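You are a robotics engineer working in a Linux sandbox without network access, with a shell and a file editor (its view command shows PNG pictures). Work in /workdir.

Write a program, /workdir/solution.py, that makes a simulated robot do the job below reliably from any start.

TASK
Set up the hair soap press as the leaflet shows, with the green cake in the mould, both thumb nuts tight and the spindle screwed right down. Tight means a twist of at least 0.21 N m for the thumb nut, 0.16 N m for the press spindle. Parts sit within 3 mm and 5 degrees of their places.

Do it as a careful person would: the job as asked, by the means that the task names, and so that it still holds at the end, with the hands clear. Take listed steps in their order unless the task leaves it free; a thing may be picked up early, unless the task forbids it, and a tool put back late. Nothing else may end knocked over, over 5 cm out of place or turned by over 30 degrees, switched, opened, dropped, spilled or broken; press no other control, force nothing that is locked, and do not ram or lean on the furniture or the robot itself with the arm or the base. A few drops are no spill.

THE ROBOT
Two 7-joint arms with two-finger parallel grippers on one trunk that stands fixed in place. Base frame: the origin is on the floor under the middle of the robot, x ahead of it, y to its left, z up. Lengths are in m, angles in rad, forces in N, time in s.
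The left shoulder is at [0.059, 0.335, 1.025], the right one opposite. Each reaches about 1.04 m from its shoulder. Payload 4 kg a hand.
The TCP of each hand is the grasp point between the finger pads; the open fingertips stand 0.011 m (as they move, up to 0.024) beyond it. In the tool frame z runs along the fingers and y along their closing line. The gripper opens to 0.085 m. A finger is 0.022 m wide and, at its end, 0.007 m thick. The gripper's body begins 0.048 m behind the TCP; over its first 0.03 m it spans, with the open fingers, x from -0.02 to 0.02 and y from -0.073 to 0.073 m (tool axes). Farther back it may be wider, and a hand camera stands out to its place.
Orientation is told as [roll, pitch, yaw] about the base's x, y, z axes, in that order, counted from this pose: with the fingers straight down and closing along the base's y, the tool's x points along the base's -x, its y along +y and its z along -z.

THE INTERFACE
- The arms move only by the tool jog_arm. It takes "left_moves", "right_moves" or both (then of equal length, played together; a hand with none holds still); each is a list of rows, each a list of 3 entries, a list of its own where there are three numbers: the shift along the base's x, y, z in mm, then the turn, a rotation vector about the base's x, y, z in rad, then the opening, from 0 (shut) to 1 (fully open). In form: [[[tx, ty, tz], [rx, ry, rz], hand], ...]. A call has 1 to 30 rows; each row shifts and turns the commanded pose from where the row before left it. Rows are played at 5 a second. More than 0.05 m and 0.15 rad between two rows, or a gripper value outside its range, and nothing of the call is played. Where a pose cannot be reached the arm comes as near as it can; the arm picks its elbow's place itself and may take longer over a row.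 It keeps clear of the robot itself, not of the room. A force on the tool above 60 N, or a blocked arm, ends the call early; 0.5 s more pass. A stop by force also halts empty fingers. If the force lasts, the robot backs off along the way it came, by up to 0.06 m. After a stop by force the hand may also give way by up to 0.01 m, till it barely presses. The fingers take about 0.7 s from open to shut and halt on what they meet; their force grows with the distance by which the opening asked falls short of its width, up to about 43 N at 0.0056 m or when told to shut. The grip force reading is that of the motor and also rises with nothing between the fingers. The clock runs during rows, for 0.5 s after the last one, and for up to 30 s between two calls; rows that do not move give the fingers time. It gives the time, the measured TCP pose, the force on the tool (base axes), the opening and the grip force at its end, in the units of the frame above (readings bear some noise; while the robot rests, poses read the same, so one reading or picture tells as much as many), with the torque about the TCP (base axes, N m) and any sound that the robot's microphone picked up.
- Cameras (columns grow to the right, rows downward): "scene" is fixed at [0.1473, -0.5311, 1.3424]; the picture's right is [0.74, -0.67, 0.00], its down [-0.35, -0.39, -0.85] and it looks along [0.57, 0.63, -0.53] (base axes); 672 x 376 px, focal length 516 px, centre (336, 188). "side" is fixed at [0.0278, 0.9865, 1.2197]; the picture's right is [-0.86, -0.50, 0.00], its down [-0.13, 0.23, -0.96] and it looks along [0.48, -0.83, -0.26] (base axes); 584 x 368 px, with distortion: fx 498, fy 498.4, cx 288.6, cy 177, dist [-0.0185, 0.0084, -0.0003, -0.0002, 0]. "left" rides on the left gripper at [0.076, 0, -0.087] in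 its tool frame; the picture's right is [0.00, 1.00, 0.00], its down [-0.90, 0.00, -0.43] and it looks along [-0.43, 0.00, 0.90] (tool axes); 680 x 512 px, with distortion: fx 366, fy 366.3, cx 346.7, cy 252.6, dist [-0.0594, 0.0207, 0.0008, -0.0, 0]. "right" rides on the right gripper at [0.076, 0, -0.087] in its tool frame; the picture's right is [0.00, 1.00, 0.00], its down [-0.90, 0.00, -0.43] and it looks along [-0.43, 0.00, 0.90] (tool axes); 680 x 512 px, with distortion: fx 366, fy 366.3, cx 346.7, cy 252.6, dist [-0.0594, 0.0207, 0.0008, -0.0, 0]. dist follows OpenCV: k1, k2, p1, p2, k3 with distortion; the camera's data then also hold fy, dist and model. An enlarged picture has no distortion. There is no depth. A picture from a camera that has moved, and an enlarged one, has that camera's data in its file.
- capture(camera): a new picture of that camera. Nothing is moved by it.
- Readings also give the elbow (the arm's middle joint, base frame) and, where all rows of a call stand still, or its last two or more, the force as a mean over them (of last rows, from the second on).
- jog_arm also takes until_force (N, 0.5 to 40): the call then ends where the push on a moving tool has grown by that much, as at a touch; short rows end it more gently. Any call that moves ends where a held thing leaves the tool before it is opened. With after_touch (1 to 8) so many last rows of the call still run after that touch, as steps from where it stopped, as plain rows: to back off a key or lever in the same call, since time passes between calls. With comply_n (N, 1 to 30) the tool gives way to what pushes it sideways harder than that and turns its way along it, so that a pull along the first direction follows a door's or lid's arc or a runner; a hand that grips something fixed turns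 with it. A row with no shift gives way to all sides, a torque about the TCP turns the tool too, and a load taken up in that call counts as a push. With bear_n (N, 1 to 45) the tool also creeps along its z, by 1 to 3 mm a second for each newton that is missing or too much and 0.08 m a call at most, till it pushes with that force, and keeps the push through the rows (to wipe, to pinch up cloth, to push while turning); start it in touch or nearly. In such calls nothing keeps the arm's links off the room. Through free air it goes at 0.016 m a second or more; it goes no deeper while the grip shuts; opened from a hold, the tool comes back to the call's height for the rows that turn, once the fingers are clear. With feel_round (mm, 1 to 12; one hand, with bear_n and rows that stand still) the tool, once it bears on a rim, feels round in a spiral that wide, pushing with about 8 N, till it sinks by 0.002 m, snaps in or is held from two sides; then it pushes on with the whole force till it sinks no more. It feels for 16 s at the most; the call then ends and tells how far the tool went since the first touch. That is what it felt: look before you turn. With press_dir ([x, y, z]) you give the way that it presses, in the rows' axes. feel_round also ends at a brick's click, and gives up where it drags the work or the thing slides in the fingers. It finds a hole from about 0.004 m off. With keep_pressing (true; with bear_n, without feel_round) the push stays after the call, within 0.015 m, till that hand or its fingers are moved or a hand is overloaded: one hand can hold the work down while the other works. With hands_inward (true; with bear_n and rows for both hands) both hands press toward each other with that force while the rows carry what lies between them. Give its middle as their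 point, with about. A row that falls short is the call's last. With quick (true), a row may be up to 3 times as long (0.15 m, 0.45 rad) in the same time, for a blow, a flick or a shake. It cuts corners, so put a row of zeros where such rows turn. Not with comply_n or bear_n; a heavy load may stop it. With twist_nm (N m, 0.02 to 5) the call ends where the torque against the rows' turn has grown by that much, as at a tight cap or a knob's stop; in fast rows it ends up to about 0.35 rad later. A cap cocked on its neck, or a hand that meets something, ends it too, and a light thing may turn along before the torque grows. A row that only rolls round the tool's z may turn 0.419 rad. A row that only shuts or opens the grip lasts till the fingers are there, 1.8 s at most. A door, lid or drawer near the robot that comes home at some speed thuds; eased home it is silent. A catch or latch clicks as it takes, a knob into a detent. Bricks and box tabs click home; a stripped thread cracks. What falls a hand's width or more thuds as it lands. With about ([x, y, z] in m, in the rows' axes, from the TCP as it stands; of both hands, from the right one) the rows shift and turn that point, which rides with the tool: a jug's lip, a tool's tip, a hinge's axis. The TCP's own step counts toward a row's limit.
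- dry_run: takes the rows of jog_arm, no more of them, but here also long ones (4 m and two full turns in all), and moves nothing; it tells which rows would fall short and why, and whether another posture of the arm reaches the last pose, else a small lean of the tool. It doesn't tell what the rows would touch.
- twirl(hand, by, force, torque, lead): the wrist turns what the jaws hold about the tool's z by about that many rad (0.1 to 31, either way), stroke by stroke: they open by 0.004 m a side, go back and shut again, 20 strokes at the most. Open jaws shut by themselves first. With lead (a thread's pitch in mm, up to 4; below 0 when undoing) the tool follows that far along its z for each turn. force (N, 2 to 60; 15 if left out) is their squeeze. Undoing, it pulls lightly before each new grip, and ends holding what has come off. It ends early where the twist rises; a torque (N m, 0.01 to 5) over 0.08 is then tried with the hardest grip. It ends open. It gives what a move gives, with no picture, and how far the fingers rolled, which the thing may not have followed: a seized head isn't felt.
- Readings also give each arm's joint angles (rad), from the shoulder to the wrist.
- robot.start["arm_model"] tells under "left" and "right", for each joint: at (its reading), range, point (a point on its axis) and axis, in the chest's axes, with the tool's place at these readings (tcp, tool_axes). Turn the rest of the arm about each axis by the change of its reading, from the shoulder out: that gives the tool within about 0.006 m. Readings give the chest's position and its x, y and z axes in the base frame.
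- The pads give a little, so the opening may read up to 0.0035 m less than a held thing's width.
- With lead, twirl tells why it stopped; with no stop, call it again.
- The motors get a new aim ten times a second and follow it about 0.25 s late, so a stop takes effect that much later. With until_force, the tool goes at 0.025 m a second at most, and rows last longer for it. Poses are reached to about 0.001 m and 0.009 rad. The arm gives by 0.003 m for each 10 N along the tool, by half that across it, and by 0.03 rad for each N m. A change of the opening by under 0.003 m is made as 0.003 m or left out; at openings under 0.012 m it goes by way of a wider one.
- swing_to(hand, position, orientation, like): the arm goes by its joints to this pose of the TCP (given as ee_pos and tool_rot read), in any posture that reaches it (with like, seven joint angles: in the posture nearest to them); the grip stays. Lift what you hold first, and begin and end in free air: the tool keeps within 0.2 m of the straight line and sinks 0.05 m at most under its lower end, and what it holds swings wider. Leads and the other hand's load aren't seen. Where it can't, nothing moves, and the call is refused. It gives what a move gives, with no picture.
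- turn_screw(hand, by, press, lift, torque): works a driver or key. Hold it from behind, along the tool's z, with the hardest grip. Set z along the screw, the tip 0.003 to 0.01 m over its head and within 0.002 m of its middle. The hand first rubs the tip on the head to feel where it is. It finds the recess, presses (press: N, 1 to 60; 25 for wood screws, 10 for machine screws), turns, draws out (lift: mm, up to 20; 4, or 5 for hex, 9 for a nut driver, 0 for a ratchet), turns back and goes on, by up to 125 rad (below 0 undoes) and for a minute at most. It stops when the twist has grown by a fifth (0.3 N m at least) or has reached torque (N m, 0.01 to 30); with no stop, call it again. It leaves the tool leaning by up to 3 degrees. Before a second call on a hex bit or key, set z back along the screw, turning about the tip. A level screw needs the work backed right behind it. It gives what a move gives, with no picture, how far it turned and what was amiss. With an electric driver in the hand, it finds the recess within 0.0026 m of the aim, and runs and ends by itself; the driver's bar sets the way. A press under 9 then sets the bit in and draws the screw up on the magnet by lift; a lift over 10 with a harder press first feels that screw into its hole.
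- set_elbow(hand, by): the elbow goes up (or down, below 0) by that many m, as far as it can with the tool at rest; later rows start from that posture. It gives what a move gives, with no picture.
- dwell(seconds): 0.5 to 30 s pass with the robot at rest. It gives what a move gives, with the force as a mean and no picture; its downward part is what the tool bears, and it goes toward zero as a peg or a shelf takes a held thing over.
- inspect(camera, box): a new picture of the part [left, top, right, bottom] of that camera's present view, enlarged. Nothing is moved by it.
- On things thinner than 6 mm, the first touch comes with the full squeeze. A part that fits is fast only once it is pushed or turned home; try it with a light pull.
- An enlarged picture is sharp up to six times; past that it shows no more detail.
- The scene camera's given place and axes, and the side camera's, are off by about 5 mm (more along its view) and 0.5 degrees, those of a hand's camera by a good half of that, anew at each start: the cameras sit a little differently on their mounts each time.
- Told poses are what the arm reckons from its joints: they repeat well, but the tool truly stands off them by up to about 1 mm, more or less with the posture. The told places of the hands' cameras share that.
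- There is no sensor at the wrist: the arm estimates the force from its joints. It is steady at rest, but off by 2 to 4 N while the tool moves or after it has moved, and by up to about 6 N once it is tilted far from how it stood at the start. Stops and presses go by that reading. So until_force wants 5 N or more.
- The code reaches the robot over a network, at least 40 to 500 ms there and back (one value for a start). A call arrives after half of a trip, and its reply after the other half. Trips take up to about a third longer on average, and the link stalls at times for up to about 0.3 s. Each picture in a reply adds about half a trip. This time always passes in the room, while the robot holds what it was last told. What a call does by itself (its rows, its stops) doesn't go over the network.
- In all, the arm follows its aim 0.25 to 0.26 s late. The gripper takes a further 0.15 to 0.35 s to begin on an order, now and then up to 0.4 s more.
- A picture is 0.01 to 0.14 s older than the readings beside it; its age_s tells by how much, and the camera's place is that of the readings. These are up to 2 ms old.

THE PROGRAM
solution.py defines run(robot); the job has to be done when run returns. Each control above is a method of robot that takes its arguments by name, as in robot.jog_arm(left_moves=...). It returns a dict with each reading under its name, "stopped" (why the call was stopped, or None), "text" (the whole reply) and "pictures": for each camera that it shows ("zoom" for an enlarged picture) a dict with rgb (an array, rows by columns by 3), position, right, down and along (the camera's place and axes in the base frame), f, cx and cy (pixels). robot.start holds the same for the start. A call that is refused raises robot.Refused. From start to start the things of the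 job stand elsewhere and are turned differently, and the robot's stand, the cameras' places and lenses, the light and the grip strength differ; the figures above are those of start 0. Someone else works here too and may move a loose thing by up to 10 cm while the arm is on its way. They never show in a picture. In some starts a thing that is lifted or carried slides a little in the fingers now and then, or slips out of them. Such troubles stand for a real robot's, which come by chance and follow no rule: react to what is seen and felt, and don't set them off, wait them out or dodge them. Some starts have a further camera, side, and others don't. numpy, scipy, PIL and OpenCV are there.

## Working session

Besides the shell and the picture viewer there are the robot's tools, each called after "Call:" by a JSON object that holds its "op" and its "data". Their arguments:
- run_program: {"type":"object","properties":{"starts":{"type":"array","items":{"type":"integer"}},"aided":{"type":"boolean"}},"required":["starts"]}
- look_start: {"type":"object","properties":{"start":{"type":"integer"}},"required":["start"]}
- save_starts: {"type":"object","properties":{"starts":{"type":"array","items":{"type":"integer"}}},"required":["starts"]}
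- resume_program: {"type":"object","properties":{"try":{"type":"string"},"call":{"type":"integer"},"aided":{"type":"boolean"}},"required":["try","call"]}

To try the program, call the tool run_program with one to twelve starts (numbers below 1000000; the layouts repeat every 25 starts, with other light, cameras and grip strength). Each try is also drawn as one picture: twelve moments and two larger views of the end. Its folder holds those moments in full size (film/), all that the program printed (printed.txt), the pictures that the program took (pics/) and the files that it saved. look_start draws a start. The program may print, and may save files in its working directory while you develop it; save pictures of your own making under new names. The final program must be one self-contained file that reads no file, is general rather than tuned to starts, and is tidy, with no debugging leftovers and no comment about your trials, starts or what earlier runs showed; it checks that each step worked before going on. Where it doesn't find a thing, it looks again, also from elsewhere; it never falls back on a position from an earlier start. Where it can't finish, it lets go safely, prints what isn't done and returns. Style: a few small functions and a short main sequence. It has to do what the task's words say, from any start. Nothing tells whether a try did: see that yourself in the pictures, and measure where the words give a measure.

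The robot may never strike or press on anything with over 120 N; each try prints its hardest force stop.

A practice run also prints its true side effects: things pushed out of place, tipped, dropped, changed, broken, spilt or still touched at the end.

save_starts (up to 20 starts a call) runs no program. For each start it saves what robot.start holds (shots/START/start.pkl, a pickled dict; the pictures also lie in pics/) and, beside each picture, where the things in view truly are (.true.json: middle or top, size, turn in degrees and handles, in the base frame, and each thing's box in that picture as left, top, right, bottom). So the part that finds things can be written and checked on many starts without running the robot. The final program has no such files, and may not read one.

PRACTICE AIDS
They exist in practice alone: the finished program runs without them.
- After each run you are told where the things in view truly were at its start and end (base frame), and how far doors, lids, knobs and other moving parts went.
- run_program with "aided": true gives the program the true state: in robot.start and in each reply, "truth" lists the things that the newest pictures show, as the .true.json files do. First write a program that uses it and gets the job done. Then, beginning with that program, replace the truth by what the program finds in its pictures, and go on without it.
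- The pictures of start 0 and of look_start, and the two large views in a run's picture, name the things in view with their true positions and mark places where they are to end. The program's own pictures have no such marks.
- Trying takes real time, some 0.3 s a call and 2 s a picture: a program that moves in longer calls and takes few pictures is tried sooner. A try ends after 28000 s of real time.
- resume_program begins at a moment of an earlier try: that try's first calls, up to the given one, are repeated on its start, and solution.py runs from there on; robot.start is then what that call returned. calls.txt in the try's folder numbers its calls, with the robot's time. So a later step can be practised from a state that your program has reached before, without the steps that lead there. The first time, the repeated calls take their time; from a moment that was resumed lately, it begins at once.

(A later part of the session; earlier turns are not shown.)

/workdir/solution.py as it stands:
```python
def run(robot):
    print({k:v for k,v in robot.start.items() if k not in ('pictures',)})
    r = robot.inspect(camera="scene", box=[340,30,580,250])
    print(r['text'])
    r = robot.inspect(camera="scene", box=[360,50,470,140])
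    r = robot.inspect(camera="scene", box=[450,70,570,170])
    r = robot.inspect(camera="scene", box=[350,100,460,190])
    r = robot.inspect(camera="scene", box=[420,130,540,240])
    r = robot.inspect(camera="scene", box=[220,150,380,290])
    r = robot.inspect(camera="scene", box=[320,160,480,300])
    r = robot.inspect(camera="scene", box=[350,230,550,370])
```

View /workdir/pics/m_a.png

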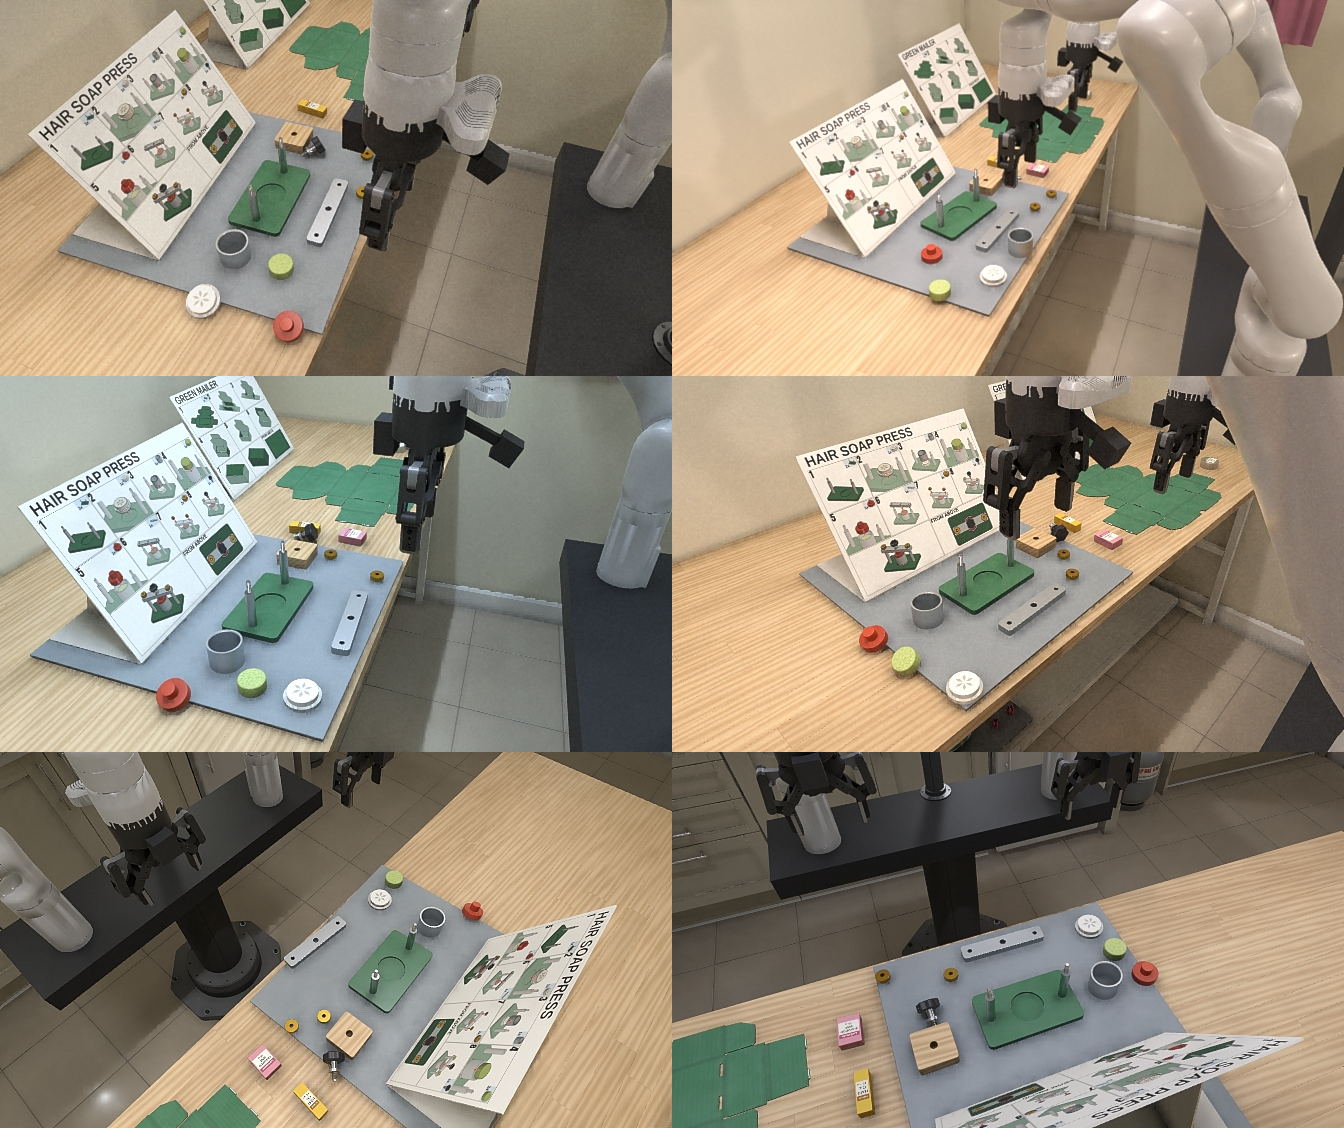

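View /workdir/pics/m_b.png

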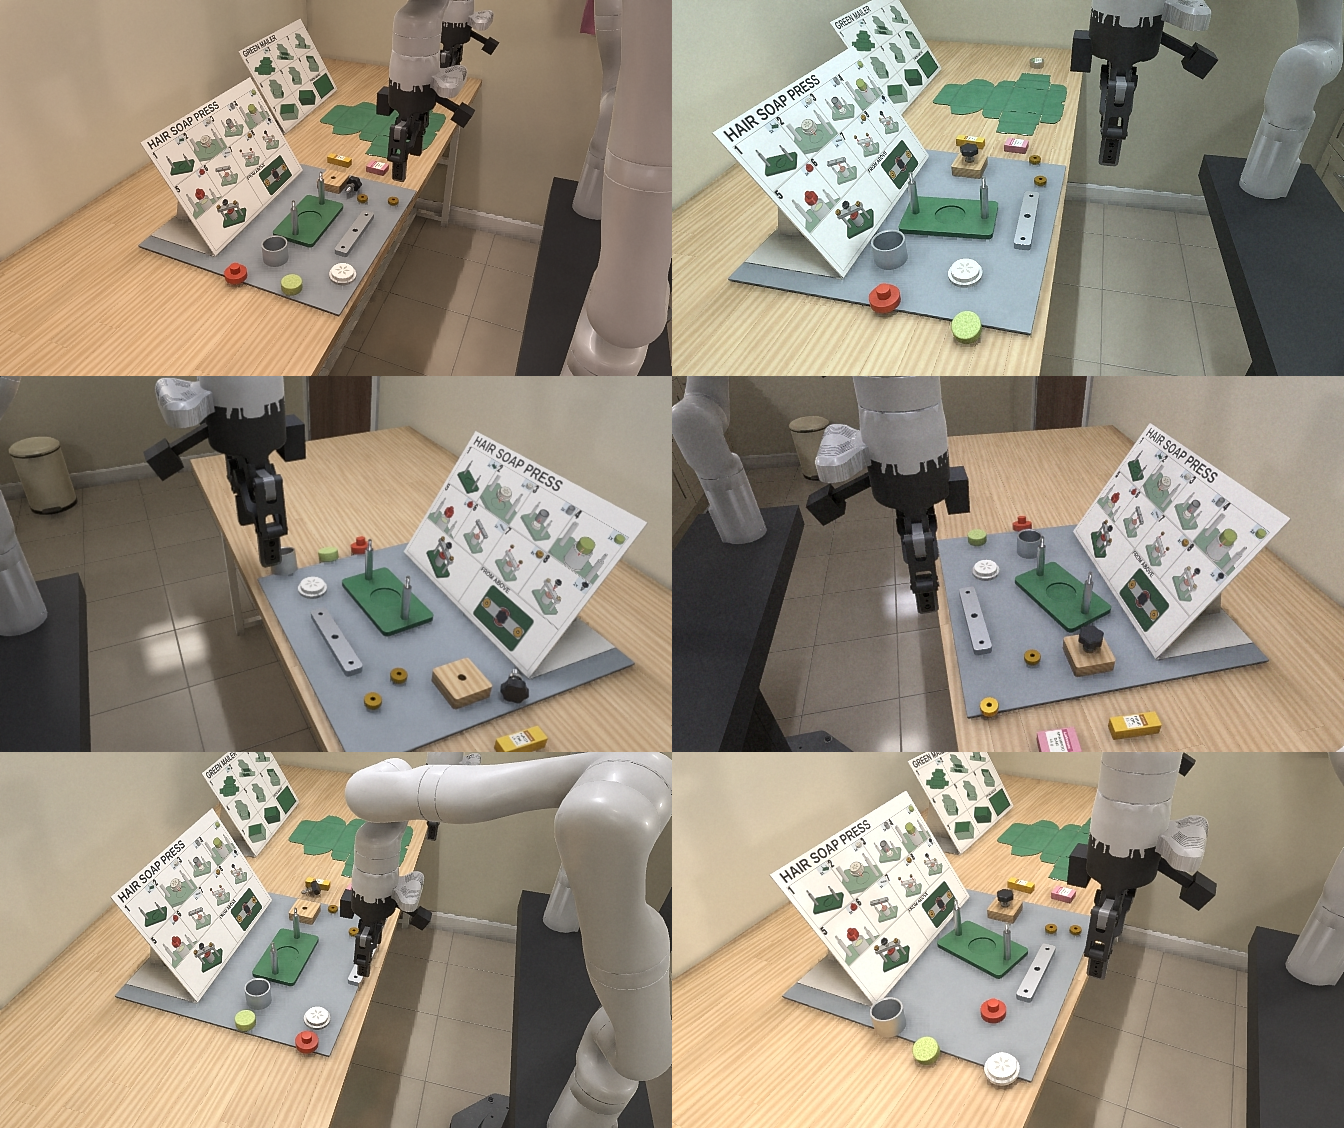

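```bash
cd /workdir; cat > tr.py <<'EOF'
import json,sys,glob
for s in (map(int,sys.argv[1:]) if len(sys.argv)>1 else range(25)):
    th={}
    fs=glob.glob(f'shots/{s}/pics/*.true.json')
    if not fs: continue
    for f in fs:
        for t in json.load(open(f))['things']:
            k=(t['name'],tuple(t.get('centre',())))
            if k not in th or 'size' in t: th[k]=t
    print('start',s, len(fs))
    for k,t in sorted(th.items()):
        if t['name']=='shampoo bar': continue
        print('   %-14s'%t['name'],t.get('centre'),t.get('yaw'),t.get('tilt'),t.get('foot_top_z'), {k:v for k,v in t.items() if k not in ('name','centre','size','yaw','tilt','foot_top_z','box')} or '')
EOF
python3 tr.py 2 3 4 5 6 7 8 9 10 11 12
```

```text
start 2 4
   flower die     [0.567, 0.19, 0.763] 110.0 0 [0.754, 0.772] 
   green mailer left front ear [0.572, -0.48, 0.746] None None None {'handles': [[0.575, -0.46, 0.746]], 'moves': 'turns', 'axis': [1.0, 0.0, 0.0], 'pivot': [0.569, -0.505, 0.746], 'now': -0.0, 'shut_open': [90.0, 0.0]}
   green mailer left inner wall [0.658, -0.401, 0.746] None None None {'handles': [[0.658, -0.377, 0.746]], 'moves': 'turns', 'axis': [1.0, 0.0, 0.0], 'pivot': [0.658, -0.432, 0.746], 'now': 0.0, 'shut_open': [90.0, 0.0]}
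   green mailer left outer wall [0.658, -0.47, 0.746] None None None {'moves': 'turns', 'axis': [1.0, 0.0, 0.0], 'pivot': [0.658, -0.501, 0.746], 'now': -0.0, 'shut_open': [90.0, 0.0]}
   green mailer left wall top [0.658, -0.435, 0.746] None None None {'moves': 'turns', 'axis': [1.0, 0.0, 0.0], 'pivot': [0.658, -0.438, 0.746], 'now': 0.0, 'shut_open': [90.0, 0.0]}
   hair oil carton [0.758, -0.285, 0.756] -94.0 0 [0.745, 0.767] 
   mould ring     [0.549, 0.076, 0.776] -141.0 0 [0.754, 0.798] 
   parts stand    [0.739, -0.145, 0.766] -92.0 0 [0.754, 0.779] 
   press base     [0.74, 0.011, 0.808] 78.0 0 [0.754, 0.862] 
   press bridge   [0.624, 0.03, 0.761] 85.0 0 [0.754, 0.768] 
   press piston   [0.724, 0.179, 0.77] -68.0 0 [0.754, 0.786] 
   press spindle  [0.677, -0.194, 0.775] -175.0 90 [0.754, 0.796] 
   soap cake      [0.649, 0.276, 0.765] 101.0 0 [0.754, 0.776] 
   thumb nut      [0.556, -0.171, 0.761] -5.0 0 [0.754, 0.768] 
   thumb nut      [0.575, -0.095, 0.761] -161.0 0 [0.754, 0.768] 
start 3 4
   flower die     [0.565, 0.211, 0.763] 158.0 0 [0.754, 0.772] 
   green mailer left front ear [0.572, -0.48, 0.746] None None None {'handles': [[0.575, -0.46, 0.746]], 'moves': 'turns', 'axis': [1.0, 0.0, 0.0], 'pivot': [0.569, -0.505, 0.746], 'now': -0.0, 'shut_open': [90.0, 0.0]}
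   green mailer left inner wall [0.658, -0.401, 0.746] None None None {'handles': [[0.658, -0.377, 0.746]], 'moves': 'turns', 'axis': [1.0, 0.0, 0.0], 'pivot': [0.658, -0.432, 0.746], 'now': 0.0, 'shut_open': [90.0, 0.0]}
   green mailer left outer wall [0.658, -0.47, 0.746] None None None {'moves': 'turns', 'axis': [1.0, 0.0, 0.0], 'pivot': [0.658, -0.501, 0.746], 'now': -0.0, 'shut_open': [90.0, 0.0]}
   green mailer left wall top [0.658, -0.435, 0.746] None None None {'moves': 'turns', 'axis': [1.0, 0.0, 0.0], 'pivot': [0.658, -0.438, 0.746], 'now': 0.0, 'shut_open': [90.0, 0.0]}
   hair oil carton [0.758, -0.291, 0.756] -84.0 0 [0.745, 0.767] 
   mould ring     [0.713, 0.175, 0.776] -91.0 0 [0.754, 0.798] 
   parts stand    [0.724, -0.16, 0.766] -91.0 0 [0.754, 0.779] 
   press base     [0.706, 0.02, 0.808] -91.0 0 [0.754, 0.862] 
   press bridge   [0.548, 0.016, 0.761] -85.0 0 [0.754, 0.768] 
   press piston   [0.751, 0.276, 0.769] -109.0 23 [0.742, 0.795] 
   press spindle  [0.747, -0.258, 0.759] -75.0 66 [0.725, 0.794] 
   soap cake      [0.647, 0.216, 0.765] -2.0 0 [0.754, 0.776] 
   thumb nut      [0.539, -0.137, 0.761] 124.0 0 [0.754, 0.768] 
   thumb nut      [0.657, -0.187, 0.761] 72.0 0 [0.754, 0.768] 
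start 4 4
   flower die     [0.543, 0.358, 0.763] 19.0 0 [0.754, 0.772] 
   green mailer left front ear [0.571, -0.38, 0.746] None None None {'handles': [[0.575, -0.361, 0.746]], 'moves': 'turns', 'axis': [1.0, 0.0, 0.0], 'pivot': [0.569, -0.405, 0.746], 'now': -0.0, 'shut_open': [90.0, 0.0]}
   green mailer left inner wall [0.658, -0.301, 0.746] None None None {'handles': [[0.658, -0.278, 0.746]], 'moves': 'turns', 'axis': [1.0, 0.0, 0.0], 'pivot': [0.658, -0.332, 0.746], 'now': 0.0, 'shut_open': [90.0, 0.0]}
   green mailer left wall top [0.658, -0.335, 0.746] None None None {'moves': 'turns', 'axis': [1.0, 0.0, 0.0], 'pivot': [0.658, -0.339, 0.746], 'now': 0.0, 'shut_open': [90.0, 0.0]}
   hair oil carton [0.758, -0.185, 0.756] -94.0 0 [0.745, 0.767] 
   mould ring     [0.72, 0.292, 0.776] -89.0 0 [0.754, 0.798] 
   parts stand    [0.742, -0.043, 0.766] -89.0 0 [0.754, 0.779] 
   press base     [0.718, 0.137, 0.808] -89.0 0 [0.754, 0.862] 
   press bridge   [0.594, 0.134, 0.761] -89.0 0 [0.754, 0.768] 
   press piston   [0.743, 0.399, 0.767] -88.0 17 [0.745, 0.79] 
   press spindle  [0.737, -0.111, 0.775] -22.0 90 [0.754, 0.796] 
   soap cake      [0.654, 0.39, 0.764] -166.0 27 [0.741, 0.786] 
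   thumb nut      [0.606, -0.006, 0.761] -52.0 0 [0.754, 0.768] 
   thumb nut      [0.667, -0.053, 0.761] -148.0 0 [0.754, 0.768] 
start 5 4
   flower die     [0.567, 0.228, 0.763] -5.0 0 [0.754, 0.772] 
   mould ring     [0.706, 0.243, 0.776] -88.0 0 [0.754, 0.798] 
   press base     [0.707, 0.088, 0.808] -88.0 0 [0.754, 0.862] 
   press bridge   [0.529, 0.033, 0.761] -96.0 0 [0.754, 0.768] 
   press piston   [0.762, 0.348, 0.768] 39.0 20 [0.741, 0.795] 
   press spindle  [0.754, -0.161, 0.775] -46.0 90 [0.754, 0.796] 
   soap cake      [0.558, 0.299, 0.765] -176.0 0 [0.754, 0.776] 
   thumb nut      [0.63, -0.153, 0.761] -20.0 0 [0.754, 0.768] 
   thumb nut      [0.667, -0.094, 0.761] 55.0 0 [0.754, 0.768] 
   work board     [0.772, 0.09, 0.749] -88.0 0 [0.745, 0.754] 
start 6 4
   flower die     [0.571, 0.17, 0.763] -38.0 0 [0.754, 0.772] 
   green mailer left front ear [0.572, -0.53, 0.746] None None None {'handles': [[0.575, -0.51, 0.746]], 'moves': 'turns', 'axis': [1.0, 0.0, 0.0], 'pivot': [0.569, -0.555, 0.746], 'now': -0.0, 'shut_open': [90.0, 0.0]}
   green mailer left inner wall [0.658, -0.451, 0.746] None None None {'handles': [[0.658, -0.427, 0.746]], 'moves': 'turns', 'axis': [1.0, 0.0, 0.0], 'pivot': [0.658, -0.482, 0.746], 'now': 0.0, 'shut_open': [90.0, 0.0]}
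   green mailer left wall top [0.658, -0.485, 0.746] None None None {'moves': 'turns', 'axis': [1.0, 0.0, 0.0], 'pivot': [0.658, -0.488, 0.746], 'now': 0.0, 'shut_open': [90.0, 0.0]}
   hair oil carton [0.758, -0.335, 0.756] -94.0 0 [0.745, 0.767] 
   mould ring     [0.712, 0.128, 0.776] -90.0 0 [0.754, 0.798] 
   parts stand    [0.728, -0.207, 0.766] -90.0 0 [0.754, 0.779] 
   press base     [0.708, -0.027, 0.808] -90.0 0 [0.754, 0.862] 
   press bridge   [0.551, -0.018, 0.761] 89.0 0 [0.754, 0.768] 
   press piston   [0.718, 0.215, 0.77] -143.0 0 [0.754, 0.786] 
   press spindle  [0.665, -0.197, 0.768] -31.0 66 [0.734, 0.803] 
   soap cake      [0.647, 0.188, 0.765] -90.0 0 [0.754, 0.776] 
   thumb nut      [0.546, -0.263, 0.761] 68.0 0 [0.754, 0.768] 
   thumb nut      [0.589, -0.138, 0.761] -174.0 0 [0.754, 0.768] 
   work board     [0.773, -0.027, 0.749] -90.0 0 [0.745, 0.754] 
start 7 4
   flower die     [0.546, 0.174, 0.763] -43.0 0 [0.754, 0.772] 
   mould ring     [0.71, 0.18, 0.776] -91.0 0 [0.754, 0.798] 
   parts stand    [0.719, -0.155, 0.766] -91.0 0 [0.754, 0.779] 
   press base     [0.702, 0.025, 0.808] -91.0 0 [0.754, 0.862] 
   press bridge   [0.577, 0.028, 0.761] -91.0 0 [0.754, 0.768] 
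   press piston   [0.759, 0.268, 0.77] 28.0 0 [0.754, 0.786] 
   press spindle  [0.657, -0.135, 0.775] 86.0 90 [0.754, 0.796] 
   soap cake      [0.63, 0.252, 0.765] 11.0 0 [0.754, 0.776] 
   thumb nut      [0.536, -0.134, 0.761] -14.0 0 [0.754, 0.768] 
   thumb nut      [0.615, -0.113, 0.761] -91.0 0 [0.754, 0.768] 
start 8 4
   flower die     [0.648, 0.08, 0.763] -42.0 0 [0.754, 0.772] 
   mould ring     [0.79, 0.064, 0.776] -105.0 0 [0.754, 0.798] 
   press base     [0.718, -0.065, 0.808] -175.0 0 [0.754, 0.862] 
   press bridge   [0.565, -0.089, 0.761] -88.0 0 [0.754, 0.768] 
   press piston   [0.76, 0.162, 0.77] -31.0 0 [0.754, 0.786] 
   press spindle  [0.727, -0.257, 0.788] -92.0 0 [0.761, 0.815] 
   soap cake      [0.616, 0.192, 0.761] -102.0 16 [0.743, 0.779] 
   thumb nut      [0.556, -0.228, 0.761] -154.0 0 [0.754, 0.768] 
   thumb nut      [0.581, -0.317, 0.761] 82.0 0 [0.754, 0.768] 
start 9 4
   flower die     [0.61, 0.181, 0.763] 171.0 0 [0.754, 0.772] 
   mould ring     [0.581, 0.282, 0.773] 60.0 14 [0.742, 0.805] 
   press base     [0.73, 0.088, 0.808] -87.0 0 [0.754, 0.862] 
   press bridge   [0.593, 0.019, 0.761] -90.0 0 [0.754, 0.768] 
   press piston   [0.769, 0.287, 0.766] -26.0 14 [0.743, 0.79] 
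   press spindle  [0.812, -0.199, 0.775] 53.0 90 [0.754, 0.796] 
   soap cake      [0.687, 0.284, 0.761] 141.0 17 [0.742, 0.781] 
   thumb nut      [0.592, -0.136, 0.761] 101.0 0 [0.754, 0.768] 
   thumb nut      [0.655, -0.104, 0.761] 116.0 0 [0.754, 0.768] 
start 10 4
   flower die     [0.612, 0.031, 0.763] 2.0 0 [0.754, 0.772] 
   green mailer left front ear [0.571, -0.58, 0.746] None None None {'handles': [[0.575, -0.561, 0.746]], 'moves': 'turns', 'axis': [1.0, 0.0, 0.0], 'pivot': [0.569, -0.605, 0.746], 'now': -0.0, 'shut_open': [90.0, 0.0]}
   green mailer left inner wall [0.658, -0.501, 0.746] None None None {'handles': [[0.658, -0.478, 0.746]], 'moves': 'turns', 'axis': [1.0, 0.0, 0.0], 'pivot': [0.658, -0.532, 0.746], 'now': 0.0, 'shut_open': [90.0, 0.0]}
   green mailer left outer wall [0.658, -0.57, 0.746] None None None {'moves': 'turns', 'axis': [1.0, 0.0, 0.0], 'pivot': [0.658, -0.602, 0.746], 'now': -0.0, 'shut_open': [90.0, 0.0]}
   green mailer left wall top [0.658, -0.535, 0.746] None None None {'moves': 'turns', 'axis': [1.0, 0.0, 0.0], 'pivot': [0.658, -0.539, 0.746], 'now': 0.0, 'shut_open': [90.0, 0.0]}
   hair oil carton [0.758, -0.385, 0.756] -94.0 0 [0.745, 0.767] 
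   mould ring     [0.725, 0.089, 0.776] -90.0 0 [0.754, 0.798] 
   parts stand    [0.738, -0.246, 0.766] -90.0 0 [0.754, 0.779] 
   press base     [0.745, -0.081, 0.808] 111.0 0 [0.754, 0.862] 
   press bridge   [0.563, -0.112, 0.761] -89.0 0 [0.754, 0.768] 
   press piston   [0.736, 0.197, 0.767] 129.0 16 [0.742, 0.792] 
   press spindle  [0.738, -0.246, 0.788] -90.0 0 [0.761, 0.815] 
   soap cake      [0.614, 0.157, 0.765] -94.0 0 [0.754, 0.776] 
   thumb nut      [0.553, -0.311, 0.761] -113.0 0 [0.754, 0.768] 
   thumb nut      [0.643, -0.231, 0.761] 69.0 0 [0.754, 0.768] 
start 11 4
   flower die     [0.596, 0.216, 0.763] 3.0 0 [0.754, 0.772] 
   mould ring     [0.743, 0.198, 0.776] -92.0 0 [0.754, 0.798] 
   parts stand    [0.746, -0.137, 0.766] -92.0 0 [0.754, 0.779] 
   press base     [0.732, 0.044, 0.808] -92.0 0 [0.754, 0.862] 
   press bridge   [0.541, 0.003, 0.761] -94.0 0 [0.754, 0.768] 
   press piston   [0.596, 0.287, 0.77] -8.0 0 [0.754, 0.786] 
   press spindle  [0.769, -0.25, 0.759] -94.0 66 [0.721, 0.798] 
   soap cake      [0.743, 0.271, 0.765] -72.0 0 [0.754, 0.776] 
   thumb nut      [0.594, -0.095, 0.761] -65.0 0 [0.754, 0.768] 
   thumb nut      [0.676, -0.175, 0.761] -32.0 0 [0.754, 0.768] 
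start 12 4
   flower die     [0.566, 0.174, 0.763] -117.0 0 [0.754, 0.772] 
   green mailer left inner wall [0.658, -0.501, 0.746] None None None {'handles': [[0.658, -0.477, 0.746]], 'moves': 'turns', 'axis': [1.0, 0.0, 0.0], 'pivot': [0.658, -0.532, 0.746], 'now': 0.0, 'shut_open': [90.0, 0.0]}
   hair oil carton [0.758, -0.385, 0.756] -94.0 0 [0.745, 0.767] 
   mould ring     [0.797, 0.166, 0.776] -9.0 0 [0.754, 0.798] 
   parts stand    [0.746, -0.249, 0.766] -88.0 0 [0.754, 0.779] 
   press base     [0.735, -0.097, 0.808] -14.0 0 [0.754, 0.862] 
   press bridge   [0.595, -0.074, 0.761] -88.0 0 [0.754, 0.768] 
   press piston   [0.632, 0.065, 0.77] -103.0 0 [0.754, 0.786] 
   press spindle  [0.746, -0.249, 0.788] -88.0 0 [0.761, 0.815] 
   soap cake      [0.701, 0.194, 0.761] 86.0 17 [0.743, 0.779] 
   thumb nut      [0.562, -0.241, 0.761] 138.0 0 [0.754, 0.768] 
   thumb nut      [0.616, -0.223, 0.761] -136.0 0 [0.754, 0.768] 
```

```bash
mkdir -p /workdir/dev; cd /workdir; cat > dev/lib0.py <<'EOF'
import numpy as np, cv2, time, pickle
from scipy.spatial.transform import Rotation as Rot
np.set_printoptions(precision=4, suppress=True, linewidth=160)
R0 = np.diag([-1., 1., -1.])
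UP = np.array([0, 0, 1.])
def ori(head, lean):
    h = np.array([np.cos(head), np.sin(head), 0.])
    x = h*np.cos(lean) + UP*np.sin(lean)
    z = h*np.sin(lean) - UP*np.cos(lean)
    return np.column_stack([x, np.cross(z, x), z])
D = np.radians
class Arm:
    def __init__(s, robot, side):
        s.robot, s.side = robot, side
        s.grip = 1.0
        s.read(robot.start)
        s.grip = min(1, s.width/0.085)
    def read(s, r):
        s.r = r
        s.p = np.array(r[s.side+'_ee_pos'])
        s.R = Rot.from_euler('xyz', r[s.side+'_tool_rot']).as_matrix() @ R0
        s.f = np.array(r[s.side+'_force']); s.t = np.array(r[s.side+'_torque'])
        s.width = r[s.side+'_grip_width']; s.q = np.array(r[s.side+'_joint angles'])
        return r
    def jog(s, rows, **kw):
        for i in range(0, len(rows), 30):
            r = s.read(s.robot.jog_arm(**{s.side+'_moves': rows[i:i+30]}, **kw))
            if r['stopped']: print('STOPPED', r['stopped']); break
        return r
    def rows(s, d, w=(0,0,0), step=0.04, astep=0.14):
        d = np.array(d, float); w = np.array(w, float)
        n = max(1, int(np.ceil(np.linalg.norm(d)/step)), int(np.ceil(np.linalg.norm(w)/astep)))
        return [[list(map(float, d*1000/n)), list(map(float, w/n)), float(s.grip)]]*n
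    def go(s, p, R=None, step=0.04, **kw):
        w = (0,0,0) if R is None else Rot.from_matrix(R @ s.R.T).as_rotvec()
        return s.jog(s.rows(np.array(p)-s.p, w, step), **kw)
    def by(s, d, w=(0,0,0), step=0.04, **kw):
        return s.jog(s.rows(d, w, step), **kw)
    def open(s, w):
        s.grip = float(np.clip(w/0.085, 0, 1))
        return s.jog(s.rows((0,0,0)))
    def unwind(s):
        sg = 1 if s.side == 'left' else -1
        return s.jog([[[0,0,0],[0,0,sg*np.pi/8],s.grip]]*8)
    def show(s, tag=''):
        print(tag, s.side, 't', s.r['time'], 'p', s.p, 'rpy', s.r[s.side+'_tool_rot'], 'f', s.f, 'tq', s.t, 'w', s.width, s.r[s.side+'_grasp_force'], 'q', s.q)
    def cam_to(s, target, dist, R):
        p = np.array(target) - (R @ np.array([-0.43,0,0.903]))*dist - R @ np.array([0.076,0,-0.087])
        return s.go(p, R)
    def zoom(s, P, rad):
        c = s.p + s.R @ np.array([0.076,0,-0.087])
        A = s.R @ np.array([[0,1,0],[-.903,0,-.43],[-.43,0,.903]]).T
        v = A.T @ (np.array(P)-c)
        u = np.array([346.7,252.6]) + 366*v[:2]/v[2]; h = 366*rad/v[2]
        box = [int(max(0,u[0]-h*1.33)), int(max(0,u[1]-h)), int(min(680,u[0]+h*1.33)), int(min(512,u[1]+h))]
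        return s.robot.inspect(camera=s.side, box=box)
def truth(r, name):
    return [t for t in r['truth'] if t['name'] == name]
EOF
cat > dev/e1.py <<'EOF'
def run(robot):
    L, Rr = Arm(robot,'left'), Arm(robot,'right')
    t0=time.time()
    r=L.unwind(); L.show('unw'); print(r['text'], r.keys(), r['pictures'].keys(), time.time()-t0)
    Rr.unwind(); Rr.show('unw')
    Rr.go([0.45,-0.35,1.05], ori(0,D(25))); Rr.show()
    L.cam_to([0.66,0.1,0.754],0.36,ori(0,D(25.5))); L.show()
    r=robot.capture(camera='left'); print(r['text'], {k:v for k,v in r['pictures']['left'].items() if k!='rgb'})
    for name,rad in (('press base',0.08),('flower die',.035),('mould ring',.04),('press piston',.035),('soap cake',.03),('press bridge',.075)):
        c=np.array(truth(robot.start,name)[0]['centre'])
        L.cam_to(c,0.26 if name!='press base' else 0.22,ori(D(-20),D(25.5))); L.show(name)
        r=L.zoom(c,rad)
    print(r['text'], {k:v for k,v in r['pictures']['zoom'].items() if k!='rgb'}, r['pictures']['zoom']['rgb'].shape)
    # oblique views
    L.go([0.45,0.2,1.0]); 
    L.go([0.42,0.1,0.86], ori(D(-10),D(80))); L.show('obl')
    robot.capture(camera='left')
    for name,rad in (('press base',0.08),('flower die',.035),('mould ring',.04),('press piston',.035),('soap cake',.03)):
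        c=np.array(truth(robot.start,name)[0]['centre'])
        try: L.zoom(c,rad)
        except robot.Refused as e: print(e)
    L.go([0.45,0.35,1.05], ori(0,D(25)))
    for name,rad in (('thumb nut',0.02),('press spindle',.035)):
        c=np.array(truth(robot.start,name)[0]['centre'])
        Rr.cam_to(c,0.2,ori(D(10),D(25.5))); Rr.show(name)
        r=Rr.zoom(c,rad)
    robot.capture(camera='right')
    print(time.time()-t0)
EOF
cat dev/lib0.py dev/e1.py > solution.py
```

```text
(no output)
```

Call:
{"op": "run_program", "data": {"starts": [0], "aided": true}}

```text
start 0: the program ran to its end; ended at 48 s after 31 calls; force stops 0; side effects: none; picture: runs/003_start0/film.png
truly, at the start (base frame, m): press base middle [0.714, -0.005, 0.808], turned -88.0 degrees; flower die middle [0.552, 0.172, 0.763], turned 88.0 degrees; mould ring middle [0.719, 0.179, 0.776], turned -90.0 degrees; soap cake middle [0.52, 0.066, 0.765], turned -153.0 degrees; press piston middle [0.729, 0.267, 0.77], turned -54.0 degrees; press bridge middle [0.588, 0.024, 0.761], turned -90.0 degrees; thumb nut middle [0.585, -0.125, 0.761], turned -5.0 degrees; thumb nut middle [0.591, -0.186, 0.761], turned 134.0 degrees; press spindle middle [0.717, -0.242, 0.766], turned -162.0 degrees; shampoo bar middle [0.638, -0.29, 0.755], turned -94.0 degrees
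truly, at the end (base frame, m): press base middle [0.714, -0.005, 0.808], turned -88.0 degrees; flower die middle [0.552, 0.172, 0.763], turned 88.0 degrees; mould ring middle [0.719, 0.179, 0.776], turned -90.0 degrees; soap cake middle [0.52, 0.066, 0.765], turned -153.0 degrees; press piston middle [0.729, 0.267, 0.77], turned -54.0 degrees; press bridge middle [0.588, 0.024, 0.761], turned -90.0 degrees; thumb nut middle [0.585, -0.125, 0.761], turned -5.0 degrees; thumb nut middle [0.591, -0.186, 0.761], turned 134.0 degrees; press spindle middle [0.717, -0.242, 0.766], turned -162.0 degrees; shampoo bar middle [0.638, -0.29, 0.755], turned -94.0 degrees; hair oil carton middle [0.758, -0.285, 0.756], turned -94.0 degrees; parts stand middle [0.732, -0.156, 0.766], turned -90.0 degrees; green mailer left inner wall middle [0.658, -0.401, 0.746], turned to 0.0 degrees (shut 90.0, open 0.0); green mailer left wall top middle [0.658, -0.435, 0.746], turned to 0.0 degrees (shut 90.0, open 0.0); green mailer left outer wall middle [0.658, -0.47, 0.746], turned to -0.0 degrees (shut 90.0, open 0.0); green mailer left back ear middle [0.745, -0.48, 0.746], turned to 0.0 degrees (shut 90.0, open 0.0)
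truly, parts that move: green mailer left front ear turns from 90 (shut) to 0 (open) degrees: -0 at the start, -0 to -0 on the way, -0 at the end; green mailer left inner wall turns from 90 (shut) to 0 (open) degrees: 0 at the start, 0 to 0 on the way, 0 at the end; green mailer left wall top turns from 90 (shut) to 0 (open) degrees: 0 at the start, 0 to 0 on the way, 0 at the end; green mailer left outer wall turns from 90 (shut) to 0 (open) degrees: -0 at the start, -0 to -0 on the way, -0 at the end; green mailer front wall turns from 90 (shut) to 0 (open) degrees: 0 at the start, 0 to 0 on the way, 0 at the end; green mailer left back ear turns from 90 (shut) to 0 (open) degrees: 0 at the start, 0 to 0 on the way, 0 at the end
9  0.199  2.265  2.04  -0.386  0.845  0.524]
 left t 11.1 p [0.6281 0.1007 1.0027] rpy [-0.007, 0.44, 3.136] f [-1.8 -2.6  0.5] tq [ 0.17 -0.17  0.22] w 0.0851 0.0 q [ 1.129  0.71   1.182  1.468 -0.691  0.962  0.091]
taken {'position': array([0.6604, 0.0996, 1.1137]), 'right': array([-0.0021, -1.    , -0.0038]), 'down': array([-1.    ,  0.0021, -0.0011]), 'along': array([ 0.0011,  0.0038, -1.    ]), 'f': 366.0, 'cx': 346.7, 'cy': 252.6, 'fy': 366.3, 'dist': array([-0.0594,  0.0207,  0.0008, -0.    ,  0.    ]), 'model': 'radial', 'age_s': 0.047}
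press base left t 13.5 p [0.6852 0.0058 0.9173] rpy [-0.002, 0.45, 2.794] f [-1.4 -1.9 -0.7] tq [ 0.1  -0.14  0.25] w 0.0851 0.1 q [ 0.944  0.88   0.899  1.29  -0.852  0.857  0.389]
flower die left t 16.7 p [0.5224 0.1822 0.9118] rpy [0.001, 0.45, 2.793] f [-0.8 -3.   0.1] tq [ 0.35 -0.11  0.25] w 0.0851 0.2 q [ 0.918  0.415  0.833  2.086 -0.925  0.468  0.932]
mould ring left t 19.4 p [0.6901 0.1902 0.9245] rpy [0.0, 0.441, 2.793] f [-1.9 -0.4  0.5] tq [ 0.01 -0.15  0.15] w 0.0851 0.0 q [ 0.654  0.728  0.82   1.513 -0.911  0.815  0.82 ]
press piston left t 21.9 p [0.6993 0.2778 0.919 ] rpy [0.002, 0.443, 2.789] f [ 0.9 -1.3  1. ] tq [0.08 0.39 0.1 ] w 0.0851 0.0 q [ 0.456  0.723  0.77   1.517 -0.955  0.843  1.016]
soap cake left t 25.1 p [0.4897 0.0771 0.9133] rpy [0.003, 0.449, 2.794] f [ 0.9 -3.   0.7] tq [0.45 0.2  0.19] w 0.0851 0.0 q [ 1.293  0.489  0.967  2.037 -0.829  0.473  0.559]
press bridge left t 27.3 p [0.5595 0.034  0.9095] rpy [0.0, 0.443, 2.792] f [-1.6 -3.5 -0.1] tq [ 0.2  -0.15  0.29] w 0.0851 0.1 q [ 1.171  0.654  0.915  1.768 -0.834  0.614  0.483]
2.39 times; it has an f, cx and cy of its own {'position': array([0.5888, 0.0233, 1.0205]), 'right': array([-0.3409, -0.9401,  0.0021]), 'down': array([-0.9401,  0.3409, -0.0022]), 'along': array([ 0.0014, -0.0028, -1.    ]), 'f': 873.8, 'cx': 342.8, 'cy': 254.6, 'age_s': 0.02} (513, 680, 3)
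obl left t 33.0 p [0.4403 0.1676 0.9537] rpy [-0.028, 0.757, 2.835] f [-1.8 -0.7 -0.7] tq [ 0.02 -0.18  0.2 ] w 0.0851 0.1 q [ 1.442  0.105  0.997  2.513 -0.333 -0.183  0.166]
thumb nut right t 43.7 p [ 0.5542 -0.13    0.8488] rpy [0.002, 0.443, -2.972] f [-0.5  2.3 -1.4] tq [-0.3  -0.29  0.05] w 0.0851 0.0 q [ 0.895  0.613  0.635  1.983 -0.887  0.304  0.548]
press spindle right t 46.3 p [ 0.6871 -0.2483  0.8555] rpy [-0.002, 0.447, -2.964] f [-1.4  3.1 -1.3] tq [-0.35 -0.38  0.04] w 0.0851 0.1 q [ 0.459  0.742  0.564  1.642 -0.876  0.529  0.773]
23.012575387954712
```

```bash
cd /workdir; head -c 2500 runs/003_start0/printed.txt; ls runs/003_start0/pics | grep png; cat > dev/mont.py <<'EOF'
import sys
from PIL import Image, ImageDraw
def mont(files,out,cols=2,scale=1.0):
    ims=[Image.open(f).convert('RGB') for f in files]
    w=int(max(i.width for i in ims)*scale);h=int(max(i.height for i in ims)*scale)
    W=Image.new('RGB',(w*cols,h*((len(ims)+cols-1)//cols)))
    for k,(i,f) in enumerate(zip(ims,files)):
        i=i.resize((int(i.width*scale),int(i.height*scale)),Image.LANCZOS)
        ImageDraw.Draw(i).text((3,3),f.split('/')[-1],fill=(255,0,255))
        W.paste(i,(w*(k%cols),h*(k//cols)))
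    W.save(out)
if __name__=='__main__':
    mont(sys.argv[4:],sys.argv[1],int(sys.argv[2]),float(sys.argv[3]))
EOF
cd runs/003_start0/pics; ls *.png | tr '\n' ' '
```

```text
unw left t 3.3 p [0.4297 0.1651 1.064 ] rpy [0.002, -0.002, -3.136] f [-1.8 -0.7 -0.5] tq [ 0.06 -0.21 -0.02] w 0.0851 0.1 q [ 1.302  0.424  1.321  1.562 -0.414  1.478  0.031]
time: 3.3
left_ee_pos: [0.4297, 0.1651, 1.064]
left_tool_rot: [0.002, -0.002, -3.136]
left_force: [-1.8, -0.7, -0.5]
left_torque: [0.06, -0.21, -0.02]
left_grip_width: 0.0851
left_grasp_force: 0.1
left_joint angles: [1.302, 0.424, 1.321, 1.562, -0.414, 1.478, 0.031]
left_elbow: [0.1168, 0.1602, 1.406]
right_ee_pos: [0.428, -0.1677, 1.1058]
right_tool_rot: [0.0, 0.0, 0.002]
right_force: [-2.3, 2.1, -1.1]
right_torque: [-0.29, -0.44, 0.01]
right_grip_width: 0.0851
right_grasp_force: 0.0
right_joint angles: [-0.108, 0.283, -0.712, 1.407, 0.183, 1.52, 2.548]
right_elbow: [0.1722, -0.349, 1.4298]
left joints allow a turn about the tool's z of: [3.316, -3.665]
chest position: [0.0, -0.0001, 1.0249]
chest axes: [[1.0, 0.0, 0.0], [0.0, 1.0, 0.0], [0.0, 0.0, 1.0]] dict_keys(['stopped', 'text', 'time', 'left_ee_pos', 'left_tool_rot', 'left_force', 'left_torque', 'left_grip_width', 'left_grasp_force', 'left_joint angles', 'left_elbow', 'right_ee_pos', 'right_tool_rot', 'right_force', 'right_torque', 'right_grip_width', 'right_grasp_force', 'right_joint angles', 'right_elbow', "left joints allow a turn about the tool's z of", 'chest position', 'chest axes', 'truth', 'pictures']) dict_keys([]) 1.0171048641204834
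unw right t 6.9 p [ 0.4283 -0.1674  1.1053] rpy [0.0, 0.002, 3.136] f [-2.1  2.2 -2.1] tq [-0.26 -0.32  0.12] w 0.0851 0.0 q [ 1.318  0.408  1.374  1.456 -0.401  1.597  0.023]
 right t 9.0 p [ 0.4492 -0.3508  1.0504] rpy [0.001, 0.433, -3.133] f [-2.   4.  -2.8] tq [-0.37 -0.41 -0.11] w 0.0851 0.1 q [ 1.929  0.199  2.265  2.04  -0.386  0.845  0.524]
 left t 11.1 p [0.6281 0.1007 1.0027] rpy [-0.007, 0.44, 3.136] f [-1.8 -2.6  0.5] tq [ 0.17 -0.17  0.22] w 0.0851 0.0 q [ 1.129  0.71   1.182  1.468 -0.691  0.962  0.091]
taken {'position': array([0.6604, 0.0996, 1.1137]), 'right': array([-0.0021, -1.    , -0.0038]), 'down': array([-1.    ,  0.0021, -0.0011]), 'along': array([ 0.0011,  0.0038, -1.    ]), 'f': 366.0, 'cx': 346.7, 'cy': 252.6, 'fy': 366.3, 'dist': array([-0.0594,  0.0207,  0.0008, -0.    ,  0.    ]), 'model': 'radial', 'age_s': 0.047}
press base left t 13.5 p [0.6852 0.0058 0.9173] rpy [-0.002, 0.45, 2.794] f [-1.4 -1.9 -0.7] tq [ 0.1  -0.14  0.25] w 0.0851 0.1 q [ 0.944  0.88   0.899  1.29  -0.852  0.857  0.389]
flower die left t 16.7 p [0.5224 0.1822 0.9118] rpy [0.001, 0.45,000_left.png
000_right.png
000_scene.png
000_side.png
006_left.png
009_zoom.png
011_zoom.png
014_zoom.png
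016_zoom.png
019_zoom.png
021_zoom.png
025_left.png
026_zoom.png
027_zoom.png
028_zoom.png
029_zoom.png
031_zoom.png
035_zoom.png
037_zoom.png
038_right.png
000_left.png 000_right.png 000_scene.png 000_side.png 006_left.png 009_zoom.png 011_zoom.png 014_zoom.png 016_zoom.png 019_zoom.png 021_zoom.png 025_left.png 026_zoom.png 027_zoom.png 028_zoom.png 029_zoom.png 031_zoom.png 035_zoom.png 037_zoom.png 038_right.png 
```

```bash
cd /workdir/runs/003_start0/pics; python3 ../../../dev/mont.py /workdir/pics/a.png 2 1 006_left.png 009_zoom.png 011_zoom.png 014_zoom.png;  python3 ../../../dev/mont.py /workdir/pics/b.png 2 1 016_zoom.png 021_zoom.png 035_zoom.png 037_zoom.png; python3 ../../../dev/mont.py /workdir/pics/c.png 2 1 026_zoom.png 027_zoom.png 028_zoom.png 029_zoom.png
```

```text
(no output)
```

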